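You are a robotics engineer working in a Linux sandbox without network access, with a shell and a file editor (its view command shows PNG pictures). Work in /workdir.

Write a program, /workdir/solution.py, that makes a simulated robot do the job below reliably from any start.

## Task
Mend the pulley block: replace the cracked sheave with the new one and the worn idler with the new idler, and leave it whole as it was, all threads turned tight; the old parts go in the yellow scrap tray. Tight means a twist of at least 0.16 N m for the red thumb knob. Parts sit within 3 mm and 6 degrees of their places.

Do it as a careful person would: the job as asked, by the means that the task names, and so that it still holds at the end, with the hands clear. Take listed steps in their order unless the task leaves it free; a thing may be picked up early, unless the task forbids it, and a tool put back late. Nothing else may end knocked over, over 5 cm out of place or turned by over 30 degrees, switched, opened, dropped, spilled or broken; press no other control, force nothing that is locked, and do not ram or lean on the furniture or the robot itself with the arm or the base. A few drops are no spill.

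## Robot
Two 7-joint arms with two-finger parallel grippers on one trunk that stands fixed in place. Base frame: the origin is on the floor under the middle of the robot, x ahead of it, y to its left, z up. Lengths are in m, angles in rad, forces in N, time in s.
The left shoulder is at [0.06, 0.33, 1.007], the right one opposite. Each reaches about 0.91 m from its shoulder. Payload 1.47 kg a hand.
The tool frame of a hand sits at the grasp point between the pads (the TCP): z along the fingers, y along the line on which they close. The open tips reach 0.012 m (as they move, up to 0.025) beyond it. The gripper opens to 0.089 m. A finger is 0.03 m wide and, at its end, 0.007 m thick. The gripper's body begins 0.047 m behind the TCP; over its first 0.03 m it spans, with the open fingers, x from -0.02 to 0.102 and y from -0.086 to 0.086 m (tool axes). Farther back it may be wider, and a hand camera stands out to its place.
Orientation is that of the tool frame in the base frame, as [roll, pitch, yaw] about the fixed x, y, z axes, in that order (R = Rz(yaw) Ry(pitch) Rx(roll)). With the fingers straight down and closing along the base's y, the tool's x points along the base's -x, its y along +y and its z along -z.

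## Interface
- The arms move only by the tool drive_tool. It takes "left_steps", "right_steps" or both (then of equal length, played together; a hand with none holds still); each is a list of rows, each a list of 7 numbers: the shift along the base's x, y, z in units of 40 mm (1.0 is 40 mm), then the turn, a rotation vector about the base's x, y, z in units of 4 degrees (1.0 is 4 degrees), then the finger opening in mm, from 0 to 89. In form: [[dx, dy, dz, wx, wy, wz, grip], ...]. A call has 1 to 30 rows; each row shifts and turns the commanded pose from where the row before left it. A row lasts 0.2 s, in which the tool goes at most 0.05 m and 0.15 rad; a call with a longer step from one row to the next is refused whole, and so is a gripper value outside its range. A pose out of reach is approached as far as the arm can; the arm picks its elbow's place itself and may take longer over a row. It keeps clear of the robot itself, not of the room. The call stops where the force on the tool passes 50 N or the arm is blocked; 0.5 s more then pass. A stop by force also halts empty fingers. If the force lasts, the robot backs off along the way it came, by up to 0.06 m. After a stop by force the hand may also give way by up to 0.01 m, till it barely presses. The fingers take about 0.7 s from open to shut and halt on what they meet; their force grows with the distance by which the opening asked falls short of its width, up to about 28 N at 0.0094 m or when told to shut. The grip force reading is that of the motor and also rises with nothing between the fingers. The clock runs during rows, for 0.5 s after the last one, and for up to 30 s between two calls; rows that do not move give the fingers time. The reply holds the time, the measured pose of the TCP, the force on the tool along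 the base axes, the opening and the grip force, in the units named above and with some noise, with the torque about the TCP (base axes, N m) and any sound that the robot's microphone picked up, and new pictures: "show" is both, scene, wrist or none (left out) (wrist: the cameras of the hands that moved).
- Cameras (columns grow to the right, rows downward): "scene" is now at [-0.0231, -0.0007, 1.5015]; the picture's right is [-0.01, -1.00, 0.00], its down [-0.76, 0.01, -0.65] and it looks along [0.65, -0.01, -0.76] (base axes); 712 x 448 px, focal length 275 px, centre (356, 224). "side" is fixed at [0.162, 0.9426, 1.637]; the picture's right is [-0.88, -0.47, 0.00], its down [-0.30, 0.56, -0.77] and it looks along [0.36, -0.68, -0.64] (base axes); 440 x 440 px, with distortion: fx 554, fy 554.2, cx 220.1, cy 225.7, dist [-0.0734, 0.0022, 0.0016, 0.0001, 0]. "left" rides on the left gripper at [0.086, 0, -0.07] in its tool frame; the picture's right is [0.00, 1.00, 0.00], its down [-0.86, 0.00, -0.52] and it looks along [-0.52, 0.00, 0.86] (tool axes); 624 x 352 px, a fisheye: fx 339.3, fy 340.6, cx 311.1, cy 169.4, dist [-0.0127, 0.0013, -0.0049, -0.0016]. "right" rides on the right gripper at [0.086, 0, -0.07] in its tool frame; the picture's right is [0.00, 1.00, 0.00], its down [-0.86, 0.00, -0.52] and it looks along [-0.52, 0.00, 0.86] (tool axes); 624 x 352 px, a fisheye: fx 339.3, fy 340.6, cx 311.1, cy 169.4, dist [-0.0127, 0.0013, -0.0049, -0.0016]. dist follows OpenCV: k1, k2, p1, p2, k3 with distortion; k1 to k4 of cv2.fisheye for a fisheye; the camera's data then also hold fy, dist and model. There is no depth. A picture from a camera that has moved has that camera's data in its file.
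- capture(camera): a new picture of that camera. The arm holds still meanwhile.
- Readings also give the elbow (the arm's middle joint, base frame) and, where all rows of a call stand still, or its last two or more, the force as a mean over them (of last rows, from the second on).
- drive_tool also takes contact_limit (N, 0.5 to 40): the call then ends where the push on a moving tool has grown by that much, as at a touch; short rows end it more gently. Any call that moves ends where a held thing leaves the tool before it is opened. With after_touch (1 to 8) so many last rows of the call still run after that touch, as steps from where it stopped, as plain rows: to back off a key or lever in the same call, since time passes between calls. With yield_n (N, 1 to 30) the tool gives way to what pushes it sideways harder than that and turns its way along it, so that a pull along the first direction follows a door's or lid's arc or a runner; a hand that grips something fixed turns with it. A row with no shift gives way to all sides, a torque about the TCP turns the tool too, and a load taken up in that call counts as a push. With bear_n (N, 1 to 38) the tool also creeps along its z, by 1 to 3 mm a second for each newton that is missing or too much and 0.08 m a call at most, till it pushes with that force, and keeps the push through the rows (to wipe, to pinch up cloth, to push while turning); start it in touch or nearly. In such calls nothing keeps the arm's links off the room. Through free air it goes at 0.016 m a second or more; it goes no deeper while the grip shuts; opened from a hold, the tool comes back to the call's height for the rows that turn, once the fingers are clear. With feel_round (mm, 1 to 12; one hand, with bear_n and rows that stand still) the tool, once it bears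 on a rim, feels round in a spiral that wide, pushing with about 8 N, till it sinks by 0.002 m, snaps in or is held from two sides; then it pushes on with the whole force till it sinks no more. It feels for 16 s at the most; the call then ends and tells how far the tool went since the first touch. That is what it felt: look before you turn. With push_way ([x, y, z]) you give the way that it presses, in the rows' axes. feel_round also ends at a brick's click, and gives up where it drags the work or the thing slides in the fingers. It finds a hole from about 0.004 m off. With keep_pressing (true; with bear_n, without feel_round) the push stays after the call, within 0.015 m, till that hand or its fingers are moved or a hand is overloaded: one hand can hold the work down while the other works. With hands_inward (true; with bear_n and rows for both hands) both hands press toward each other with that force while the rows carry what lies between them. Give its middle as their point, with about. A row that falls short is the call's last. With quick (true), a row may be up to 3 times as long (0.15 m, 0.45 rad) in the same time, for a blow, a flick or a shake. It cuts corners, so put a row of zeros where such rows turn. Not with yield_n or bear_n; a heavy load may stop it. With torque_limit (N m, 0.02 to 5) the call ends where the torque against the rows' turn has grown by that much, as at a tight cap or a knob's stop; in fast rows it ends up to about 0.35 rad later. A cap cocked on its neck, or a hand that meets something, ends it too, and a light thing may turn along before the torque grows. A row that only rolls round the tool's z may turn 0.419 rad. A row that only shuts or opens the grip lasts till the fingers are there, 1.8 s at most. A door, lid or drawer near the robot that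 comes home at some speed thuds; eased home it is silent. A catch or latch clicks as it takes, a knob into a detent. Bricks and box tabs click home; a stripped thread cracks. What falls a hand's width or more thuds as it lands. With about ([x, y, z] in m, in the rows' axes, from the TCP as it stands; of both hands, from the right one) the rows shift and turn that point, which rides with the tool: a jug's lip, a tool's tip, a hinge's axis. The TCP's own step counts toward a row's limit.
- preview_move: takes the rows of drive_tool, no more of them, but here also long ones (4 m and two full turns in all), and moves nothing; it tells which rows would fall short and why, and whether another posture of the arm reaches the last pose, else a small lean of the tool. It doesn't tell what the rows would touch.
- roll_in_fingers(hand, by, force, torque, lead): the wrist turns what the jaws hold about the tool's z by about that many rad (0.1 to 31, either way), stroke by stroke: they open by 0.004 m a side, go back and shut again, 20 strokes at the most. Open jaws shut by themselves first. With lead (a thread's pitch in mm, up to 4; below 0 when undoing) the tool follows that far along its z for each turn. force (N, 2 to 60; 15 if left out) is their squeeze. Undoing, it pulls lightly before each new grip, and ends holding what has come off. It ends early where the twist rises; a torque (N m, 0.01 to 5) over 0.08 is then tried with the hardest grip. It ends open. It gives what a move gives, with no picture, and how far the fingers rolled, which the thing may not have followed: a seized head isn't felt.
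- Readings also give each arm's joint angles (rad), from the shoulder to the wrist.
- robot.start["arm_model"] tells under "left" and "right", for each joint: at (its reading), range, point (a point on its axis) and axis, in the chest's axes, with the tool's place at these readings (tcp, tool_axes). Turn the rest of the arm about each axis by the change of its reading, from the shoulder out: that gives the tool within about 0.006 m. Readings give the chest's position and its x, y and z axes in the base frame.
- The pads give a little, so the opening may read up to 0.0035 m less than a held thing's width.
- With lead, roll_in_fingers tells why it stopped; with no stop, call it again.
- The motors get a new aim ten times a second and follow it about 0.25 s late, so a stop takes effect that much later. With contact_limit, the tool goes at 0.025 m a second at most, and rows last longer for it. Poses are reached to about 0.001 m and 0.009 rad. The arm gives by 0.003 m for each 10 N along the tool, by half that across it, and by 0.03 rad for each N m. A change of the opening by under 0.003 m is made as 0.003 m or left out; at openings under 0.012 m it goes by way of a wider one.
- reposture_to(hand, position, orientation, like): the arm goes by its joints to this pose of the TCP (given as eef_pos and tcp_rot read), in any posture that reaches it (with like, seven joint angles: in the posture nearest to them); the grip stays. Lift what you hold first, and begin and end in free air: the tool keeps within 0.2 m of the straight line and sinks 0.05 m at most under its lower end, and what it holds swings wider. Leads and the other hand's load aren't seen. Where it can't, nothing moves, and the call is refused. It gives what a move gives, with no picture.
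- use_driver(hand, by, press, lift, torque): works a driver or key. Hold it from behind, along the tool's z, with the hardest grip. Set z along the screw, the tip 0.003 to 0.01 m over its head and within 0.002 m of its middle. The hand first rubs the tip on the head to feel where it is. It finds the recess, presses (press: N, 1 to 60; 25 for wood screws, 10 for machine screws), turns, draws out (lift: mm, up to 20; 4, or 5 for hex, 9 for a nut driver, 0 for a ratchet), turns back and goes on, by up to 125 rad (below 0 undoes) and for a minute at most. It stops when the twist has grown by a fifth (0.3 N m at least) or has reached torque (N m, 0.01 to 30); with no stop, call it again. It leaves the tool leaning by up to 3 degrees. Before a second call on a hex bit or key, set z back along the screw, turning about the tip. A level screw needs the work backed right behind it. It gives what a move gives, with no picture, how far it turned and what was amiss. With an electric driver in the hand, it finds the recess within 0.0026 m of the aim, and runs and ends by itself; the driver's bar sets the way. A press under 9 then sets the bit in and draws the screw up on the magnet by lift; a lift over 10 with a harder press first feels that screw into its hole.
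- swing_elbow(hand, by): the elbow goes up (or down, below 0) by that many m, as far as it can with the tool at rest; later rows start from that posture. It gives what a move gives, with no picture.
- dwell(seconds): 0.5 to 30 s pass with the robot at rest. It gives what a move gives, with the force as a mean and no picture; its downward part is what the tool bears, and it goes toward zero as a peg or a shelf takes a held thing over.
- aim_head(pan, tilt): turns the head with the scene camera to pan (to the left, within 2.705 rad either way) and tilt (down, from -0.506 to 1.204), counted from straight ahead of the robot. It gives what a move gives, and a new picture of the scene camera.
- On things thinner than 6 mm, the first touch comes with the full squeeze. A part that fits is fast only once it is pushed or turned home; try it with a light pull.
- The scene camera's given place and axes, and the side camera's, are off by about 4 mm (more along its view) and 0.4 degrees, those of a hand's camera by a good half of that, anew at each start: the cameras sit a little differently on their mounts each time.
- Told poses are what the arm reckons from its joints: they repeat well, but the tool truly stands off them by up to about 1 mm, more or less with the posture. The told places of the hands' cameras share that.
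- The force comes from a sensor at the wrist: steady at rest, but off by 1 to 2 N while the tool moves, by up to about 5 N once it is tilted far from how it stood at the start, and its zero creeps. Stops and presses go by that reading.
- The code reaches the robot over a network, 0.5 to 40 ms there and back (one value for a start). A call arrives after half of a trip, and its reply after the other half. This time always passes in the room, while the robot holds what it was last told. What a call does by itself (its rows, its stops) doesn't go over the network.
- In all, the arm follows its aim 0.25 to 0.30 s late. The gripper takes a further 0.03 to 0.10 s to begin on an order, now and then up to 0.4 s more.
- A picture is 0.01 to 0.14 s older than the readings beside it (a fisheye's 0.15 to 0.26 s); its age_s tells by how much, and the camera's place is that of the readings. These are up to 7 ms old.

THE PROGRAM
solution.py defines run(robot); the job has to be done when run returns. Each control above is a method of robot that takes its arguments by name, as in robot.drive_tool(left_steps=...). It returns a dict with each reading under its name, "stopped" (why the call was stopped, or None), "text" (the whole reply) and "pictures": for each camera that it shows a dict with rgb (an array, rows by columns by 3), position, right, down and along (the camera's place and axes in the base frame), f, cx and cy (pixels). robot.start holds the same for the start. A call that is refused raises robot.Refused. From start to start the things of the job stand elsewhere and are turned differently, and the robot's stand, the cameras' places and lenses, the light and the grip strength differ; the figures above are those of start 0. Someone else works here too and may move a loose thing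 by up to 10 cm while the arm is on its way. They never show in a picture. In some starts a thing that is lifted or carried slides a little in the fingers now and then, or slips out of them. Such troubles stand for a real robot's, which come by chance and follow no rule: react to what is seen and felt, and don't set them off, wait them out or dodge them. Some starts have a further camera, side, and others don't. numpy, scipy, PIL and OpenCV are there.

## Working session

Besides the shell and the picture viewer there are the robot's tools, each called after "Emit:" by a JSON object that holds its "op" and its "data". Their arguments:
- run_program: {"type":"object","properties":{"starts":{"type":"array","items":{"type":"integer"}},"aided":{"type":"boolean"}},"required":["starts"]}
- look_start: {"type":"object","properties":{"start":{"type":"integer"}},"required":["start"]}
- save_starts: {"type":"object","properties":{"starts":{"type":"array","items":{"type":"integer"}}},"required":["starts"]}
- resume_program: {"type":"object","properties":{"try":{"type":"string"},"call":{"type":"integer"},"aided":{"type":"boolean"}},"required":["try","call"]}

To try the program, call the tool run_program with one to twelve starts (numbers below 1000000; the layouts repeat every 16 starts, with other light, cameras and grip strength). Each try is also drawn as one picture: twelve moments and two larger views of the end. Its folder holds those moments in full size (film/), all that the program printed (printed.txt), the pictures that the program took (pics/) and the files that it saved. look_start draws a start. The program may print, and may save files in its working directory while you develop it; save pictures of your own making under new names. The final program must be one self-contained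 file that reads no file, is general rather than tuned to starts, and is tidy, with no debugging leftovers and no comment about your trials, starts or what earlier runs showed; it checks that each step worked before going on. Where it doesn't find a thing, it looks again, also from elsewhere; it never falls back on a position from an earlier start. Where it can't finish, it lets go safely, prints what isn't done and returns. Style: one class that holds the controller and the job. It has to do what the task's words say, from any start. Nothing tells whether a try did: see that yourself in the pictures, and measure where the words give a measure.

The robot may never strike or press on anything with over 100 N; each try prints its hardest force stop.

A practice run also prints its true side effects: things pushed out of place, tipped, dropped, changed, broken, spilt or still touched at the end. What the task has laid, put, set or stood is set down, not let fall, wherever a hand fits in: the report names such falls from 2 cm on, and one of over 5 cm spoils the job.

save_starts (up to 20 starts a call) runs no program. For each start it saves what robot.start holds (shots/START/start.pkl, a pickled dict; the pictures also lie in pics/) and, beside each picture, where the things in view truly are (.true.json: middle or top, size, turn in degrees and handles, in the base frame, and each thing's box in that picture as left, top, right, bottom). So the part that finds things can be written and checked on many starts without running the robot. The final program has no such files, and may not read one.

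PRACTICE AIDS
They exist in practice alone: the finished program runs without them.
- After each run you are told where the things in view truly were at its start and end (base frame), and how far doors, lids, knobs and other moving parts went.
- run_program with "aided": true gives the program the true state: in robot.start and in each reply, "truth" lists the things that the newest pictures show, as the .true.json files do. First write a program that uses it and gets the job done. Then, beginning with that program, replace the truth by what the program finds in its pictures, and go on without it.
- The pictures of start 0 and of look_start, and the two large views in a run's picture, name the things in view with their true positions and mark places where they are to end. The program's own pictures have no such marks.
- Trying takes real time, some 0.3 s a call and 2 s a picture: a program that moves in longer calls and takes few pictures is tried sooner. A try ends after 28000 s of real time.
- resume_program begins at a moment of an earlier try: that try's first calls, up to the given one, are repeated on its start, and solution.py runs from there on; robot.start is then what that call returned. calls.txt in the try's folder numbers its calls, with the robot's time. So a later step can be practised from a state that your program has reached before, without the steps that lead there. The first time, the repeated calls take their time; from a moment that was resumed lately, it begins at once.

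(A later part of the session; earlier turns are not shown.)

```bash
cd /workdir; cat dev/p0_head.py dev/p1_arm.py
```

```text
"""Mend the pulley block: strip it, scrap the old wheels, fit the new ones and close it again.

Lengths are in m and angles in rad. A pose is [x, y, z of the underside, roll, pitch, yaw].
"""
from contextlib import suppress
from itertools import combinations, product
from types import SimpleNamespace

import cv2
import numpy as np
from scipy.optimize import least_squares
from scipy.spatial.transform import Rotation


class Unfinished(Exception):
    """A step could not be done."""


class Slipped(Exception):
    """The part has left the fingers."""


class PulleyMender:
    HANDS = ('left', 'right')
    # Half length along x, half length along y (equal for round things), height, colour.
    KINDS = {
        'board': (0.140, 0.350, 0.000, None),
        'plate': (0.055, 0.100, 0.014, None),
        'block': (0.055, 0.100, 0.014, None),
        'tray': (0.075, 0.075, 0.025, 'yellow'),
        'bar': (0.017, 0.082, 0.008, None),
        'knob': (0.017, 0.017, 0.021, 'red'),
        'spacer': (0.010, 0.010, 0.011, 'yellow'),
        'keeper': (0.011, 0.011, 0.040, None),
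        'pin': (0.008, 0.008, 0.074, None),
        'new sheave': (0.029, 0.029, 0.018, 'blue'),
        'new idler': (0.023, 0.023, 0.018, 'green'),
        'old sheave': (0.029, 0.029, 0.018, None),
        'old idler': (0.023, 0.023, 0.018, None),
    }
    # Middle and spread of the hue in degrees, least and most saturation.
    COLOURS = {
        'red': (355, 20, 0.4, 1.0),
        'yellow': (44, 20, 0.5, 1.0),
        'green': (130, 40, 0.35, 1.0),
        'blue': (220, 22, 0.45, 1.0),
        'tan': (42, 32, 0.17, 0.52),
    }
    LOOK_ALIKES = {'spacer': 'knob', 'old sheave': 'old idler', 'old idler': 'old sheave'}
    # The turn after which a thing that is not round looks the same again.
    PERIODS = {'plate': np.pi, 'bar': np.pi, 'tray': np.pi / 2, 'knob': 2 * np.pi / 5}
    # Heights over the board at which the parts sit in the whole block.
    SEATS = {'sheave': 0.025, 'idler': 0.025, 'spacer': 0.043, 'bar': 0.054, 'knob': 0.063}
    LEANS = (0.0, 0.1, 0.2, 0.3, 0.4)
    TOPPLED = 0.6
    TRAY_FLOOR = 0.004
    BOARD_THICKNESS = 0.012
    PIN_OFFSET = 0.047
    PIN_TOP = 0.074
    KNOB_TOP = 0.084
    STROKE = 4 * 2 * np.pi / 5
    STROKE_LEAD = 0.001
    TIGHT = 0.25
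    CAMERA_MOUNT = np.array([0.086, 0.0, -0.07])
    # How far a hand camera may be off: place, turn, focal length, centre, distortion.
    LENS_SLACK = np.array([0.003] * 3 + [0.006] * 3 + [0.012, 0.003, 0.003, 0.015])

    def __init__(self, robot):
        self.robot = robot
        self.troubles = (Unfinished, robot.Refused)
        self.readings = dict(robot.start)
        self.lens = {hand: np.zeros(10) for hand in self.HANDS}
        self.jaws = {hand: 0.089 for hand in self.HANDS}
        self.shoulder, self.wrist_sign, self.middle_yaw = {}, {}, {}
        chest, axes = np.array(self.readings['chest position']), np.array(self.readings['chest axes'])
        for hand in self.HANDS:
            arm = robot.start['arm_model'][hand]
            self.shoulder[hand] = chest + np.array(arm['point'][0]) @ axes
            self.wrist_sign[hand] = np.sign(arm['axis'][6][2])
            self.middle_yaw[hand] = 3.0 * self.wrist_sign[hand]
        self.board = self.plate = self.tray = None
        self.parts = []
        self.held = self.busy = None

    # ------------------------------------------------------------------ readings

    def position(self, hand):
        return np.array(self.readings[hand + '_eef_pos'])

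    def rotation(self, hand):
        return Rotation.from_euler('xyz', self.readings[hand + '_tcp_rot']).as_matrix()

    def width(self, hand):
        return self.readings[hand + '_grip_width']

    def force(self, hand):
        return np.array(self.readings[hand + '_force'])

    def twist(self, hand):
        return self.readings[hand + '_ft_torque'][2]

    def side_push(self):
        """The level force on the held part."""
        return (self.force(self.held.hand) - self.held.free_force)[:2]

    def joints(self, hand):
        return self.readings[hand + '_joint angles']

    def free_yaw(self, hand):
        """The yaw at which the wrist would now be in the middle of its range."""
        closing = self.rotation(hand)[:, 1]
        middle = np.arctan2(-closing[0], closing[1]) - self.wrist_sign[hand] * self.joints(hand)[6]
        return self.middle_yaw[hand] + self.wrap(middle - self.middle_yaw[hand])

    def yaw(self, hand):
        """The hand's yaw, counted through the wrist's whole range."""
        return self.free_yaw(hand) + self.wrist_sign[hand] * self.joints(hand)[6]

    def lean(self, hand):
        return np.arcsin(self.rotation(hand)[2, 0])

    @staticmethod
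    def wrap(angle, period=2 * np.pi):
        return (angle + period / 2) % period - period / 2

    @staticmethod
    def attitude(yaw, lean=0.0):
        """Tool axes with the fingers down, leaning towards the camera's side."""
        angles = np.stack(np.broadcast_arrays(lean, yaw), -1)
        return Rotation.from_euler('yz', angles).as_matrix() * [-1, 1, -1]

    @staticmethod
    def finger_reach(opening):
        """How far the fingertips stand out beyond the TCP."""
        return np.interp(opening, [0, 0.010, 0.020, 0.034, 0.046, 0.058, 0.070, 0.089],
                         [0.0244, 0.0251, 0.0253, 0.0247, 0.0232, 0.0214, 0.0187, 0.0121])

    # ------------------------------------------------------------------ motion

    def drive(self, hand, steps, still=0, **limits):
        """Play steps of (shift, turn), then some still rows. Tells whether the arm was stopped."""
        grip = float(1000 * self.jaws[hand])
        rows = [[*map(float, np.r_[shift, np.degrees(turn)] / ([0.04] * 3 + [4] * 3)), grip] for shift, turn in steps]
        rows += [[0.0] * 6 + [grip]] * still
        for first in range(0, len(rows), 30):
            self.readings.update(self.robot.drive_tool(**{hand + '_steps': rows[first:first + 30]}, **limits))
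            if self.held and self.held.hand == hand and self.width(hand) < self.held.width - 0.008:
                raise Slipped
            if self.readings['stopped']:
                return True
        return False

    def pace(self):
        """The way to go in one row: less with a part in hand."""
        return 0.024 if self.held else 0.04

    def go(self, hand, place=None, yaw=None, lean=None, tolerance=0.003, still=1):
        """Move through free air until the measured pose is the one asked for."""
        place = self.position(hand) if place is None else np.array(place)
        yaw = self.yaw(hand) if yaw is None else yaw
        lean = round(self.lean(hand), 1) if lean is None else lean
        for _ in range(4):
            start = np.r_[self.position(hand), self.yaw(hand), self.lean(hand)]
            change = np.r_[place, yaw, lean] - start
            rolling = np.linalg.norm(change[:3]) < 0.01 and abs(lean) + abs(start[4]) < 0.03
            if rolling and abs(change[3]) > 0.5:
                self.roll(hand, change[3])
                continue
            count = int(np.ceil(max(np.linalg.norm(change[:3]) / self.pace(), np.hypot(*change[3:]) / 0.13, 0.01)))
            shares = np.arange(1, count + 1) / count
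            if count > 1:
                shares = np.r_[shares[:-1], 1 - 0.35 / count, 1]
            path = start + np.r_[0, shares][:, None] * change
            turns = self.attitude(path[:, 3], path[:, 4])
            turns[0] = self.rotation(hand)
            turns = Rotation.from_matrix(turns[1:] @ turns[:-1].transpose(0, 2, 1)).as_rotvec()
            self.drive(hand, zip(np.diff(path[:, :3], axis=0), turns), still)
            miss = np.linalg.norm(self.position(hand) - place)
            if max(miss, 0.1 * abs(self.yaw(hand) - yaw), 0.1 * abs(self.lean(hand) - lean)) < tolerance:
                return
        if miss > 0.004:
            raise Unfinished(f'the {hand} hand cannot get to {np.round(place, 3)}')

    def centre(self, hand, place, tolerance=0.0005):
        """Take up what is left of the level distance to a place, without turning the hand."""
        for _ in range(5):
            miss = place[:2] - self.position(hand)[:2]
            if np.linalg.norm(miss) < tolerance or (self.held and self.side_push() @ miss < -2 * np.linalg.norm(miss)):
                return
            self.shift(hand, [*miss, 0])

    def roll(self, hand, angle, pivot=None, rise=0.0, step=0.41, still=0, **limits):
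        """Turn the upright hand about a vertical axis, the TCP's own unless a pivot is given."""
        count = int(np.ceil(abs(angle) / step))
        arm = np.zeros(2) if pivot is None else self.position(hand)[:2] - pivot[:2]
        circle = np.diff(complex(*arm) * np.exp(1j * np.linspace(0, angle, count + 1)))
        steps = [([z.real, z.imag, rise / count], [0, 0, angle / count]) for z in circle]
        return self.drive(hand, steps, still, **limits)

    def shift(self, hand, by, step=0.03, still=0, **limits):
        """Shift the hand from where it was last sent."""
        count = int(np.ceil(max(np.linalg.norm(by) / step, 0.01)))
        return self.drive(hand, [(np.array(by) / count, np.zeros(3))] * count, still, **limits)

    def lower(self, hand, depth, limit=3.0, step=0.002):
        """Go down by at most depth; tells whether the hand touched something."""
        return self.shift(hand, [0, 0, -depth], step, contact_limit=limit)

    def set_jaws(self, hand, opening):
        self.jaws[hand] = min(opening, 0.089)
        self.drive(hand, [], still=1)

    def travel_height(self):
        """Height of the TCP at which the fingers and their load clear the block."""
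        return self.plate[2] + 0.128

    def rise(self, hand, height):
        if self.position(hand)[2] < height - 0.003:
            self.go(hand, [*self.position(hand)[:2], height], still=0)

    def travel(self, hand, place, yaw, lean=0.0, above=0.0):
        """Bring a hand over a place, going clear of everything, with the other arm out of the way."""
        self.rest(self.HANDS[hand == self.HANDS[0]])
        self.rise(hand, self.travel_height())
        if not self.held and (hand != self.busy or abs(self.joints(hand)[0]) > 2.0):
            self.unfold(hand, yaw)
        turn = yaw - self.yaw(hand)
        spare = abs(turn) - 0.13 * np.linalg.norm(place[:2] - self.position(hand)[:2]) / self.pace()
        if spare > 0.5 and abs(self.lean(hand)) < 0.03:
            self.roll(hand, np.sign(turn) * spare)
        place = [*place[:2], self.travel_height() + above]
        try:
            self.go(hand, place, yaw, lean, still=2)
        except Unfinished:
            self.unfold(hand, yaw)
            self.go(hand, place, yaw, lean, still=2)

    def unfold(self, hand, yaw):
        """Bring the upper arm forward: tipped back, its first joint cannot turn far enough across the bench."""
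        shoulder = self.shoulder[hand]
        ready = shoulder + [0.45, -0.23 * np.sign(shoulder[1]), 0.01]
        if self.held:
            self.go(hand, ready * [1, 2, 1], tolerance=0.02)
        else:
            self.rest(hand)
        wrist = np.clip(self.wrist_sign[hand] * (yaw - self.middle_yaw[hand]), -2.2, 2.2)
        tool = Rotation.from_matrix(self.attitude(self.middle_yaw[hand] + self.wrist_sign[hand] * wrist))
        self.readings.update(self.robot.reposture_to(
            hand=hand, position=ready.tolist(), orientation=tool.as_euler('xyz').tolist(),
            like=[1.1, 0.3, -0.7, 1.6, 0.2, 1.3, float(wrist)]))
        self.busy = hand

    def rest(self, hand):
        """Draw an arm back to its own side."""
        if hand == self.busy:
            self.busy = None
        shoulder = self.shoulder[hand]
        place = shoulder + [0.23, 0.13 * np.sign(shoulder[1]), 0.04]
        if np.linalg.norm(self.position(hand) - place) > 0.03:
            if self.plate is not None:
                self.rise(hand, self.travel_height())
            self.go(hand, place, lean=0.0, tolerance=0.02, still=0)

    def reach_left(self, hand, places, tools):
        """How much farther the arm could stretch at these poses of the TCP."""
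        fingers = tools[..., 2]
        arm = self.shoulder[hand] - (places - 0.247 * fingers)
        along = (arm * fingers).sum(-1)
        across = np.sqrt(np.maximum((arm * arm).sum(-1) - along ** 2, 0))
        return 0.64 - np.hypot(along, across - 0.076)
```

```bash
cd /workdir; cat dev/p4_plan.py; grep -v '^    #' runs/028_start103/log.txt | awk '/^== .*t443/{f=1} /^== .*t709/{f=0} f' | cut -c1-170 | tail -n +91
```

```text
    # ------------------------------------------------------------------ planning

    def on_plate(self, side, height):
        """The pose of something on the pin at that side (0: the middle), that high over the board."""
        yaw = self.plate[5]
        along = side * self.PIN_OFFSET * np.array([-np.sin(yaw), np.cos(yaw)])
        return np.r_[self.plate[:2] + along, self.plate[2] + height, 0, 0, yaw]

    def seat(self, part):
        return self.on_plate(part.side, self.SEATS[part.kind.split()[-1]])

    def in_tray(self, spot):
        """The pose of something on the tray's floor at x + iy of the tray's axes."""
        offset = spot * np.exp(1j * self.tray.pose[5])
        return self.tray.pose + [offset.real, offset.imag, self.TRAY_FLOOR, 0, 0, 0]

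    @staticmethod
    def tilt(pose):
        """Which way and by what angle a thing leans, as x + iy."""
        x, y, z = Rotation.from_euler('xyz', pose[3:]).apply([0, 0, 1])
        return np.arctan2(np.hypot(x, y), z) * np.exp(1j * np.arctan2(y, x))

    def lies(self, kind):
        """Tilt and height of the middle for each way in which a part can lie when it has fallen over."""
        if kind == 'knob':
            return (0.86, 0.0135), (np.pi / 2, 0.0145), (np.pi, 0.0105)
        a, _, height, _ = self.KINDS[kind]
        tilts = () if kind in self.PERIODS else (0.8, 1.05, 1.3, np.pi / 2) if a > height else (np.pi / 2,)
        return [(tilt, a * np.sin(tilt) + height / 2 * np.cos(tilt)) for tilt in tilts]

    def toppled(self, part):
        return bool(self.lies(part.kind)) and abs(self.tilt(part.pose)) > self.TOPPLED

    def extra_height(self, part):
        """How much higher a part stands for being tilted."""
        return self.KINDS[part.kind][0] * min(abs(self.tilt(part.pose)), 1)

    def pose_of(self, part):
        """The level pose at which a part is to be gripped or avoided."""
        if part.where == 'pin':
            return np.r_[self.seat(part)[:5], self.plate[5] if part.kind == 'bar' else part.pose[5]]
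        if part.where == 'tray':
            return self.in_tray(part.spot)
        if part.where == 'hand':
            hand = self.held.hand
            return np.r_[self.position(hand) + self.rotation(hand) @ self.held.offset, 0, 0,
                         self.yaw(hand) + self.held.turn]
        middle = self.middle_of(part.kind, part.pose)
        foot = middle[2] - self.KINDS[part.kind][2] / 2
        if self.tilt(part.pose):
            foot = max(foot - 0.005 * self.toppled(part), self.plate[2])
        return np.r_[middle[:2], foot, 0, 0, part.pose[5]]

    @staticmethod
    def own_axes(pose, points):
        """Points as x + iy in the axes of a pose."""
        return (points[..., 0] - pose[0] + 1j * (points[..., 1] - pose[1])) * np.exp(-1j * pose[5])

    def gap(self, kind, pose, points):
        """Level distance of points from a thing, below 0 inside it."""
        a, b = self.KINDS[kind][:2]
        local = self.own_axes(pose, points)
        if a == b and kind != 'tray':
            return abs(local) - a
        x, y = abs(local.real) - a, abs(local.imag) - b
        return np.hypot(np.maximum(x, 0), np.maximum(y, 0)) + np.minimum(np.maximum(x, y), 0)

    def is_in_tray(self, part):
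        return self.gap('tray', self.tray.pose, self.pose_of(part)) < -0.008

    def obstacles(self, but):
        """Kind and pose of all that stands about, but for one part."""
        things = [('plate', self.plate), ('keeper', self.on_plate(0, self.KINDS['plate'][2]))]
        for side in (1, -1):
            things += [('pin', self.on_plate(side, 0)), ('spacer', self.on_plate(side, self.KINDS['plate'][2]))]
        return things + [(part.kind, self.pose_of(part)) for part in self.parts if part is not but]

    def opening_for(self, part, slack=0.013):
        return 2 * self.KINDS[part.kind][0] + slack

    def grip_offset(self, part, lean):
        """Where the middle of the part's underside lies in the tool's axes when it is gripped."""
        tip = np.array([-0.02 * lean, 0, self.finger_reach(2 * self.KINDS[part.kind][0])])
        up = np.array([np.sin(lean), 0, -np.cos(lean)])
        clear = 0.0035 if part.kind == 'knob' else 0.002
        return tip - up * (clear + (0.015 + tip[0]) * np.sin(lean))

    def hand_points(self, opening):
        """Points on the fingers and on the gripper's body, in the tool's axes."""
        tip = self.finger_reach(opening - 0.006)
        pad = product(np.linspace(-0.015, 0.015, 4), (0, 0.007), (0, 0.008, 0.016, 0.027, 0.045))
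        rib = [(x, out, up) for x in (-0.007, 0.007) for out, up in ((0.0145, 0.008), (0.02, 0.024), (0.022, 0.045))]
        fingers = [[x, side * (opening / 2 + out), tip - up] for x, out, up in [*pad, *rib] for side in (1, -1)]
        wide = 0.064 + opening / 4
        body = [[x, y, -0.043] for x, y in product(np.linspace(-0.02, 0.102, 9), np.linspace(-wide, wide, 11))]
        back = [[-0.042, y, z] for y, z in product(np.linspace(-0.04, 0.04, 5), np.linspace(-0.2, -0.08, 7))]
        return np.array(fingers + body + back)

    def hand_costs(self, hand, places, tools, opening, but=None):
        """How awkward each pose of the TCP is for reach and clearance; infinite if it cannot be taken."""
        above = np.c_[places[:, :2], np.full(len(places), self.travel_height())]
        reach = np.minimum(self.reach_left(hand, places, tools), self.reach_left(hand, above, tools))
        costs = np.where(reach > 0, 15 * np.maximum(0.03 - reach, 0), np.inf)
        points = places[:, None] + self.hand_points(opening) @ tools.transpose(0, 2, 1)
        for kind, other in self.obstacles(but) + [('board', np.r_[self.board[:2], self.plate[2], self.board[3:]])]:
            gaps = self.gap(kind, other, points)
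            if kind == 'tray':
                gaps = abs(gaps + 0.002) - 0.002
            gaps = np.where(points[..., 2] < other[2] + self.KINDS[kind][2] + 0.0005, gaps, 1).min(1)
            costs += np.interp(gaps, [0.0005, 0.003, 0.012], [5, 0.9, 0], left=np.inf)
        return costs

    def stance_costs(self, hand, part, pose, yaws, lean, opening):
        """For each yaw, how awkward it is to hold the part at that pose. A hand that leans far must point outwards."""
        tools = self.attitude(yaws, lean)
        places = pose[:3] - tools @ self.grip_offset(part, lean)
        outwards = np.angle(complex(*(pose[:2] - self.shoulder[hand][:2])))
        return (self.hand_costs(hand, places, tools, opening, but=part)
                + 40 * (lean > 0.5) * (1 + np.cos(yaws - outwards)) + 0.04 * abs(yaws - self.yaw(hand)))

    def yaws_for(self, hand, part=None, pose=None):
        """The yaws within the wrist's range at which the jaws fit the part."""
        step, first = np.radians(10), 0.0
        if part and part.kind in self.PERIODS and not self.toppled(part):
            step, first = np.pi if part.kind == 'bar' else np.pi / 5, pose[5] + np.pi / 2
        turns = np.arange(-2 * np.pi, 2 * np.pi, step) + self.wrap(first - self.middle_yaw[hand], step)
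        return self.middle_yaw[hand] + turns[abs(turns) < 2.65]

    def tray_spots(self, part):
        """The places round the tray's middle that are free for an old wheel."""
        radius = self.KINDS[part.kind][0]
        spots = [self.in_tray(spot) for spot in 0.031 * np.exp(0.25j * np.pi * np.arange(8))]
        spots += [self.in_tray(spot) for spot in (0.07 - radius) * (1 + 1j) * 1j ** np.arange(4)]
        return [spot for spot in spots if all(self.gap(other.kind, self.pose_of(other), spot) > radius + 0.004
                                              for other in self.parts if other.where == 'tray')]

    def best_delivery(self, hand, part, lean, turn, goal, shunned=()):
        """Cost, pose and yaw of the best way to the goal; turn is the part's yaw less the hand's."""
        if goal == 'board':
            spots = self.parking_spots(hand, part, lean, shunned)
        else:
            spots = [(0.0, pose) for pose in (self.tray_spots(part) if goal == 'tray' else [self.seat(part)])]
        best = (np.inf, None, None)
        for cost, pose in spots:
            if cost >= best[0]:
                break
            yaws = self.yaws_for(hand)
            if part.kind == 'bar':
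                yaws = self.middle_yaw[hand] + self.wrap(np.array([pose[5] - turn]) - self.middle_yaw[hand])
            costs = cost + self.stance_costs(hand, part, pose, yaws, lean, self.opening_for(part))
            costs[abs(yaws - self.middle_yaw[hand]) > 2.7] = np.inf
            if goal == 'pin':
                costs += 0.15 * (1 + part.side * np.sin(yaws - pose[5]))
            if costs.min() < best[0]:
                best = (costs.min(), pose, yaws[costs.argmin()])
        return best

    def plan_pick(self, part, goal):
        """Hand, lean, yaw and opening to take a part, and whether it can go straight on; None if it is hemmed in."""
        pose, tilt = self.pose_of(part), self.tilt(part.pose)
        openings = [self.opening_for(part, slack) for slack in (0.023, 0.013, 0.006)[not tilt:]]
        options = []
        for hand, lean, opening in product(self.HANDS, self.LEANS, openings):
            yaws = self.yaws_for(hand, part, pose)
            costs = self.stance_costs(hand, part, pose, yaws, lean, opening) + 2 * openings.index(opening)
            costs += 4 * lean + 0.2 * (hand != self.busy) + np.linalg.norm(pose[:2] - self.shoulder[hand][:2])
            askew = np.sin(abs(tilt)) * np.exp(1j * (np.angle(tilt) - yaws))
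            costs += 10 * abs(askew.imag) + 10 * self.toppled(part) * np.maximum(askew.real, 0)
            yaw = yaws[costs.argmin()]
            options.append(SimpleNamespace(cost=costs.min(), hand=hand, lean=lean, yaw=yaw, opening=opening))
        best = None
        for plan in sorted(options, key=lambda option: option.cost):
            if plan.cost >= (best.cost if best else np.inf):
                break
            grip = (plan.hand, part, plan.lean, pose[5] - plan.yaw)
            askew = self.toppled(part) or (goal == 'pin' and (tilt or (plan.lean and part.kind == 'knob')))
            onward = np.inf if askew or goal == 'board' else self.best_delivery(*grip, goal)[0]
            plan.direct = np.isfinite(onward)
            plan.cost += onward if plan.direct else 5 * (goal != 'board') + self.best_delivery(*grip, 'board')[0]
            if plan.cost < (best.cost if best else np.inf):
                best = plan
        return best

    def shove_paths(self, part):
        """Cost, direction and length of each free push; a bar goes lengthwise, and what could roll along its axis."""
        pose, paths = self.pose_of(part), []
        a, b = self.KINDS[part.kind][:2]
        first = np.angle(self.tilt(part.pose)) if self.toppled(part) else pose[5] + np.pi / 2
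        angles = first + np.arange(0, 6.2, np.pi if a < b or self.toppled(part) else np.pi / 8)
        for angle, length in product(angles, (0.02, 0.035, 0.05, 0.07, 0.095, 0.125, 0.16, 0.2)):
            path = complex(*pose[:2]) + np.exp(1j * angle) * np.linspace(0.01, length, 12)
            gaps, margins = self.room(part, path, pose[5])
            if (gaps.min(1) < np.minimum(gaps[:, 0], 0) - 0.005).any():
                continue
            end = np.array([path[-1].real, path[-1].imag, self.travel_height()])
            free = np.array([self.gap(*thing, end) for thing in self.obstacles(but=part)]) - a
            reach = self.reach_left(self.nearest_hand(end), end, self.attitude(0.0))
            lacking = np.r_[0.025 - free, -gaps.min(), -margins[-1] - 0.01, -reach - 0.03]
            paths.append((10 * length + 400 * np.maximum(lacking, 0).sum(), angle, length))
        return sorted(paths)

    def plan_shove(self, part):
        """Hand, lean, yaw, start and shift for pushing a part into the open."""
        best = SimpleNamespace(cost=np.inf)
        for cost, angle, length in self.shove_paths(part):
            if cost >= best.cost:
                break
            way = np.array([np.cos(angle), np.sin(angle), 0])
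            behind = self.pose_of(part)[:3] - (self.KINDS[part.kind][1] + 0.021) * way
            shift = (length + 0.011) * way
            for hand, lean in product(self.HANDS, self.LEANS[::2]):
                yaws = self.yaws_for(hand)
                tools = self.attitude(yaws, lean)
                starts = behind - self.finger_reach(0) * tools[..., 2] + [0, 0, 0.003 + 0.015 * lean]
                costs = (cost + 4 * lean + np.cos(yaws - angle) ** 2 + self.hand_costs(hand, starts, tools, 0.0)
                         + self.hand_costs(hand, starts + shift, tools, 0.0, but=part))
                index = costs.argmin()
                if costs[index] < best.cost:
                    best = SimpleNamespace(cost=costs[index], hand=hand, lean=lean, yaw=yaws[index],
                                           start=starts[index], shift=shift)
        if part.where == 'pin' or self.is_in_tray(part) or not np.isfinite(best.cost):
            raise Unfinished(f'no hand can get at the {part.kind}')
        return best

    def room(self, part, middles, yaw, shunned=()):
        """With a part's middle at each x + iy: its gaps to all other things, and to the board's edge."""
        a, b = self.KINDS[part.kind][:2]
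        spine = middles[:, None] + 1j * np.exp(1j * yaw) * np.linspace(a - b, b - a, 1 if a == b else 9)
        spine = np.dstack([spine.real, spine.imag])
        gaps = [self.gap(kind, pose, spine).min(1) - a for kind, pose in [*self.obstacles(but=part), *shunned]]
        return np.array(gaps), (-self.gap('board', self.board, spine)).min(1) - a

    def parking_spots(self, hand, part, lean, shunned):
        """Roomy places on the board within reach, near where the part is to go, with their costs and the best first."""
        grid = np.array([x + 1j * y for x, y in product(np.arange(-0.13, 0.11, 0.005), np.arange(-0.33, 0.34, 0.01))])
        grid = grid * np.exp(1j * self.board[5]) + complex(*self.board[:2])
        places = np.c_[grid.real, grid.imag, np.full(len(grid), self.travel_height())]
        home = self.tray.pose if part.kind.startswith('old') else self.seat(part)
        own, next_hand = (self.reach_left(arm, places, self.attitude(0.0)) for arm in (hand, self.nearest_hand(home)))
        bar = self.named('bar')[0]
        if part.kind == 'knob' and bar.where == 'pin' and not bar.done:
            shunned = [*shunned, *(('bar', pose) for _, pose in self.parking_spots(hand, bar, 0.0, ())[:1])]
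        spots = []
        for turn in (0, np.pi / 2, -np.pi / 2, np.pi) if part.kind == 'bar' else (0,):
            yaw = self.board[5] + turn
            gaps, margin = self.room(part, grid, yaw, shunned)
            costs = (4 * np.linalg.norm(places[:, :2] - home[:2], axis=1) + 0.1 * abs(turn)
                     + 30 * np.maximum(0.04 - gaps, 0).sum(0) + 5 * (gaps.min(0) < 0.012)
                     + 30 * np.maximum(0.035 - margin, 0) + 5 * (margin < 0.006)
                     + 60 * np.maximum(0.005 - next_hand, 0) + 3 * (next_hand < 0.005) + 2 * (own < 0.008))
            usable = (gaps.min(0) > 0.005) & (margin > -0.003) & (own > 0.008 - 0.15 * lean * (lean < 0.5))
            spots += [(costs[i], np.r_[places[i, :2], self.plate[2], 0, 0, yaw]) for i in np.flatnonzero(usable)]
        return sorted(spots, key=lambda spot: spot[0])[:400]

    def nearest_hand(self, pose):
        return min(self.HANDS, key=lambda hand: np.linalg.norm(pose[:2] - self.shoulder[hand][:2]))

    def within_reach(self, hand, place, height):
        """The nearest place that the upright hand can be over at that height."""
        place = np.r_[place[:2], height]
        while self.reach_left(hand, place, self.attitude(0.0)) < 0.008:
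            place[:2] += 0.005 * (self.shoulder[hand] - place)[:2]
        return place

  > carry [ 69.2 318.1] turn -0 yaw 190 lean 1.2000000000000002
  > set_down False
  !! park Unfinished('the spacer cannot be put down')
  release loose t679
  pick spacer board t682
  search spacer left t682
  > locate spacer at [734.6 436.3 772.1] rpy[ 0.   0.  86.6] ERR [ 0.6 -0.7  0.1] tyaw -11.0 tilt 0 score 0.88
  > examine spacer at [734.5 436.3 772.1] rpy[ 0.   0.  86.6] ERR [ 0.5 -0.7  0.1] tyaw -11.0 tilt 0 sure False
  > plan_pick left lean 0.0 yaw 310 open 0.033 cost 1.82 direct False
  > locate knob at [674.8 406.9 772.1] rpy[   0.    0. 2318.] ERR [ 0.8 -1.1  0.1] tyaw 121.0 tilt 0 score 0.92
  > locate new sheave at [609.4 350.  772.1] rpy[0. 0. 0.] ERR [ 0.4 -1.   0.1] tyaw -78.0 tilt 0 score 0.89
  > locate spacer at [734.8 436.3 772.1] rpy[ 0.   0.  86.6] ERR [ 0.8 -0.7  0.1] tyaw -11.0 tilt 0 score 0.92
  > locate spacer at [734.7 436.2 772.1] rpy[ 0.   0.  86.6] ERR [ 0.7 -0.8  0.1] tyaw -11.0 tilt 0 score 0.93
  > close_in True
  > measure_grip spacer at [734.6 436.5 772.1] rpy[ 0.   0.  86.6] ERR [ 0.6 -0.5  0.1] tyaw -11.0 tilt 0 score 0.82 off [ 0.8  0.  26.9]
  lift_off left spacer t696
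  park spacer t698
  > measure_slide spacer at [600.2 267.6 873.1] rpy[ 0.   0.  86.8] ERR [ 0.2 -0.4  0.1] tyaw -11.0 tilt 0 score 0.83 off [ 0.8  0.  26.9]
  > carry [-70.9 148.1] turn -0 yaw 310 lean 0.0
  > locate knob at [674.3 407.6 772.1] rpy[   0.    0. 2317.] ERR [ 0.3 -0.4  0.1] tyaw 121.0 tilt 0 score 0.89
  > locate bar at [720.6 279.  772.1] rpy[ 0.   0.  90.1] ERR [-0.4 -1.   0.1] tyaw 270.0 tilt 180 score 0.97
  > locate new sheave at [609.  350.2 772.1] rpy[0. 0. 0.] ERR [ 0.  -0.8  0.1] tyaw -78.0 tilt 0 score 0.90
  > locate new idler at [744.3 369.8 772.1] rpy[0. 0. 0.] ERR [ 0.3 -0.2  0.1] tyaw 117.0 tilt 0 score 0.84
  release loose t707
  > set_down True
```

```bash
cd /workdir; awk '/^  park spacer t505/{f=1} /set_down False/{if(f){print; c++; if(c==2) exit}} f' runs/028_start103/log.txt | cut -c1-200 | head -50; echo ......; awk '/release loose t679/{print; exit} {a[NR]=$0} END{for(i=NR-12;i<NR;i++) print a[i]}' runs/028_start103/log.txt | cut -c1-200; echo .....;  awk '/^  park knob t776/{f=1} /release loose t798/{exit} f' runs/028_start106/log.txt | cut -c1-200
```

```text
  park spacer t505
    #336 t509 l n17 d[-60.3  38.7   0. ] w-100 g0 -> [599.1 268.1 899.4] F [-0.3  0.  -0.3] Tz -0.02 W20.4 J [ 0.6  0.4 -0.5 -0.2] 
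    #337 t513 l n13 d[-19.2   3.2   0.7] w0 g0 -> [580.4 271.5 900.5] F [-0.6  0.2 -0.3] Tz -0.04 W20.4 J [-0.7  0.6  0.8 -0.4] 
    #338 look left carry
  > measure_slide spacer at [599.9 268.3 865.3] rpy[ 0.   0.  66.6] ERR [ 0.9  0.3 -9.7] tyaw -36.0 tilt 45 score 0.19 off [-25.7   0.   31.1]
  > carry [-70.9 148.1] turn -0 yaw 170 lean 1.2000000000000002
  > locate knob at [673.7 408.4 772.1] rpy[   0.     0.  2317.4] ERR [-1.3  0.4  0.1] tyaw 121.0 tilt 0 score 0.91
  > locate new idler at [742.9 370.  772.1] rpy[0. 0. 0.] ERR [-1.1 -0.   0.1] tyaw 117.0 tilt 0 score 0.92
    #339 t515 l n5 d[ -0.5  -0.2 -59.2] w-0 g0 -> [579.4 271.  840.9] F [-0.6  0.   0. ] Tz -0.01 W20.4 J [-0.6  0.8  0.7 -0.5] 
    #340 t517 l n6 d[  0.   0. -26.] w0 g0 con=3.0 -> [579.6 271.1 815.4] F [-0.6 -0.1 -0.1] Tz 0.01 W20.4 J [-0.6  0.9  0.7 -0.6] 
    #341 t519 l n8 d[  0.   0. -16.] w0 g0 con=3.0 -> [579.5 270.8 799.4] F [-0.3 -0.1  0. ] Tz 0.0 W20.4 J [-0.6  1.   0.6 -0.6] 
  > set_down False
  > set_down False
    #342 t521 l n6 d[  0.    0.  100.7] w-0 g0 -> [579.8 271.8 900.7] F [-0.7 -0.2 -0.3] Tz 0.02 W20.4 J [-0.7  0.6  0.8 -0.4] 
    #343 t524 l n13 d[ 19.5 156.1  -0.6] w20 g0 -> [599.4 427.2 899.3] F [ 0.   0.2 -0.5] Tz -0.01 W20.4 J [-0.3  0.3  0.2  0. ] 
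    #344 t527 l n13 d[-19.5  -2.7   0.8] w0 g0 -> [580.2 423.6 900.5] F [-0.5  0.1 -0.3] Tz -0.04 W20.4 J [ 0.   0.4 -0.2  0.1] 
    #345 look left carry
  > measure_slide spacer at [599.5 426.9 865.2] rpy[ 0.   0.  86.7] ERR [ 1.5  0.9 -8.8] tyaw -15.0 tilt 45 score 0.19 off [-25.7   0.   31.1]
  > carry [-70.8 308.1] turn -0 yaw 190 lean 1.2000000000000002
  > locate new idler at [743.7 370.3 772.1] rpy[0. 0. 0.] ERR [-0.3  0.3  0.1] tyaw 117.0 tilt 0 score 0.92
    #346 t529 l n5 d[ -0.3   0.9 -59.2] w-0 g0 -> [580.2 424.3 841.3] F [-0.6 -0.2 -0.3] Tz -0.01 W20.4 J [ 0.   0.7 -0.2  0.1] 
    #347 t531 l n6 d[  0.   0. -26.] w0 g0 con=3.0 -> [580.6 425.3 815.1] F [-0.8  0.  -0.1] Tz -0.03 W20.4 J [-0.   0.8 -0.2  0.1] 
    #348 t533 l n8 d[  0.   0. -16.] w0 g0 con=3.0 -> [580.4 425.  798.8] F [-0.5 -0.1 -0.3] Tz -0.01 W20.4 J [-0.   0.8 -0.2  0.1] 
  > set_down False
......
  release loose t679
    #412 t664 l n6 d[  0.    0.  100.7] w0 g0 -> [567.4  67.7 899.7] F [-0.5  0.  -0.4] Tz 0.0 W18.4 J [ 0.7  0.5 -0.3  0.2] 
    #413 t669 l n21 d[171.9 370.2   0.4] w40 g0 -> [740.3 438.7 899.7] F [ 0.1  0.3 -0.4] Tz -0.02 W18.4 J [-0.4  0.9  0.5  0.2] 
    #414 t672 l n13 d[-20.4  -4.2   0.4] w0 g0 -> [720.4 434.3 899.7] F [-0.1  0.  -0.1] Tz -0.03 W18.4 J [ 0.5  0.8 -0.9  0.7] 
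    #415 look left carry
  > measure_slide spacer at [739.8 437.7 864.5] rpy[ 0.   0.  86.6] ERR [-1.2 -0.3 -9.5] tyaw -6.0 tilt 41 score 0.17 off [-25.7   0.   31.1]
  > carry [ 69.2 318.1] turn -0 yaw 190 lean 1.2000000000000002
    #416 t674 l n5 d[ -0.5   0.2 -58.4] w-0 g0 -> [719.4 435.1 841.1] F [ 0.1 -0.1 -0.2] Tz -0.01 W18.4 J [ 0.5  1.  -0.8  0.7] 
    #417 t676 l n6 d[  0.   0. -26.] w0 g0 con=3.0 -> [719.4 434.5 815.4] F [-0.2 -0.1 -0.4] Tz -0.01 W18.4 J [ 0.4  1.1 -0.8  0.7] 
    #418 t678 l n8 d[  0.   0. -16.] w0 g0 con=3.0 -> [719.5 434.9 799.6] F [ 0.1 -0.3 -0.2] Tz 0.01 W18.4 J [ 0.4  1.1 -0.7  0.7] 
  > set_down False
  !! park Unfinished('the spacer cannot be put down')
    #419 t679 l n4 d[  0.    0.  -12.3] w0 g0 con=3.0 -> [719.9 434.8 795.8] F [-0.1 -0.1  0.1] Tz -0.02 W18.4 J [ 0.4  1.1 -0.7  0.7] stopped in row 4 (left hand): the force on the tool changed by as
.....
  park knob t776
    #548 t776 l n2 d[0. 0. 0.] w-36 g0 -> [681.9  87.7 900.9] F [-0.2  0.4 -0.2] Tz -0.01 W33.2 J [ 0.9  1.  -1.   0.1] 
    #549 t778 l n7 d[-64.6  43.   -0.8] w-24 g0 -> [617.1 130.8 899.5] F [-0.3  0.1 -0.5] Tz -0.01 W33.2 J [ 1.1  0.7 -1.1 -0.4] 
    #550 t782 l n13 d[-14.6   5.5   0.6] w0 g0 -> [602.5 137.  900.7] F [-1.1  0.9  0.6] Tz -0.04 W33.2 J [ 1.6  0.6 -1.2 -2.5] 
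    #551 look left carry
  > measure_slide knob at [617.2 131.4 877. ] rpy[  0.    0.  -62.1] ERR [0.2 0.4 7. ] tyaw 183.0 tilt 106 score 0.07 off [-18.5   0.2  21.5]
  > carry [ -2.9 160.7] turn -0 yaw 160 lean 1.3
    #552 t783 l n5 d[ -0.   -0.7 -71. ] w-0 g0 -> [602.4 135.9 874.2] F [-0.7  1.   0.4] Tz -0.08 W33.2 J [ 1.8  1.2 -1.3 -1.9] left hand out of reach, approached as far as the arm can: row 2 (row 2: 
    #553 t784 l n4 d[  0.1   0.4 -44.5] w0 g0 -> [603.  136.6 868.5] F [-0.8  1.   0.3] Tz -0.08 W33.2 J [ 1.8  1.4 -1.3 -1.7] left hand out of reach, approached as far as the arm can: row 1 (row 1: j
    #554 t784 l n4 d[ -0.5  -0.3 -38.8] w0 g0 -> [602.9 136.1 863.3] F [-0.9  1.2  0.4] Tz -0.09 W33.2 J [ 1.8  1.3 -1.3 -1.8] left hand out of reach, approached as far as the arm can: row 1 (row 1: j
    #555 t785 l n4 d[ -0.4   0.2 -33.6] w-0 g0 -> [603.2 136.6 860.9] F [-1.3  0.9  0.3] Tz -0.03 W33.2 J [ 1.8  1.3 -1.3 -1.8] left hand out of reach, approached as far as the arm can: row 1 (row 1: 
  !! set_down Unfinished('the left hand cannot get to [0.6 0.1 0.8]')
  !! park Unfinished('the left hand cannot get to [0.6 0.1 0.8]')
    #556 t786 l n3 d[ 0.   0.  39.2] w-0 g0 -> [603.3 136.9 899.8] F [-1.2  1.3  0.3] Tz -0.1 W33.2 J [ 1.8  1.2 -1.4 -1.8] 
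  park knob t786
    #557 t790 l n14 d[14.  -6.2  0.3] w0 g0 -> [617.5 129.7 899.7] F [ 0.   0.5 -0.4] Tz -0.01 W33.2 J [ 1.2  1.  -1.4 -0.5] 
    #558 t793 l n13 d[-15.    6.6   0.4] w-0 g0 -> [602.6 137.2 899.7] F [-0.9  0.7  0.7] Tz -0.03 W33.2 J [ 1.8  1.1 -1.4 -1.9] 
    #559 look left carry
  > measure_slide knob at [617.3 131.6 876. ] rpy[  0.    0.  -62.4] ERR [-0.7 -0.4  7. ] tyaw 183.0 tilt 106 score 0.07 off [-18.5   0.2  21.5]
  > carry [ -2.9 160.7] turn -0 yaw 160 lean 1.3
    #560 t794 l n5 d[ -0.1  -0.9 -70. ] w0 g0 -> [603.1 136.9 868.4] F [-0.7  1.2  0.3] Tz -0.11 W33.2 J [ 1.8  1.4 -1.3 -1.7] left hand out of reach, approached as far as the arm can: row 2 (row 2: j
    #561 t795 l n4 d[ -0.6  -0.6 -38.7] w0 g0 -> [602.9 136.7 863.4] F [-1.1  1.   0.6] Tz -0.06 W33.2 J [ 1.8  1.3 -1.3 -1.8] left hand out of reach, approached as far as the arm can: row 1 (row 1: j
    #562 t796 l n4 d[ -0.4  -0.4 -33.7] w0 g0 -> [603.9 137.1 859.4] F [-1.   0.9  0.5] Tz -0.05 W33.2 J [ 1.8  1.3 -1.3 -1.8] left hand out of reach, approached as far as the arm can: row 1 (row 1: j
    #563 t796 l n4 d[ -1.4  -0.8 -29.7] w0 g0 -> [603.9 136.9 856.5] F [-0.6  0.9  0.5] Tz -0.06 W33.2 J [ 1.8  1.3 -1.3 -1.9] left hand out of reach, approached as far as the arm can: row 1 (row 1: j
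  !! set_down Unfinished('the left hand cannot get to [0.6 0.1 0.8]')
  !! park Unfinished('the left hand cannot get to [0.6 0.1 0.8]')
    #564 t798 l n21 d[  0.    0.  -80.4] w0 g0 con=3.0 -> [604.  137.3 850.7] F [-0.9  0.8  0.3] Tz -0.04 W33.2 J [ 1.7  1.1 -1.3 -2. ] left hand out of reach, approached as far as the arm can: row 3 
```

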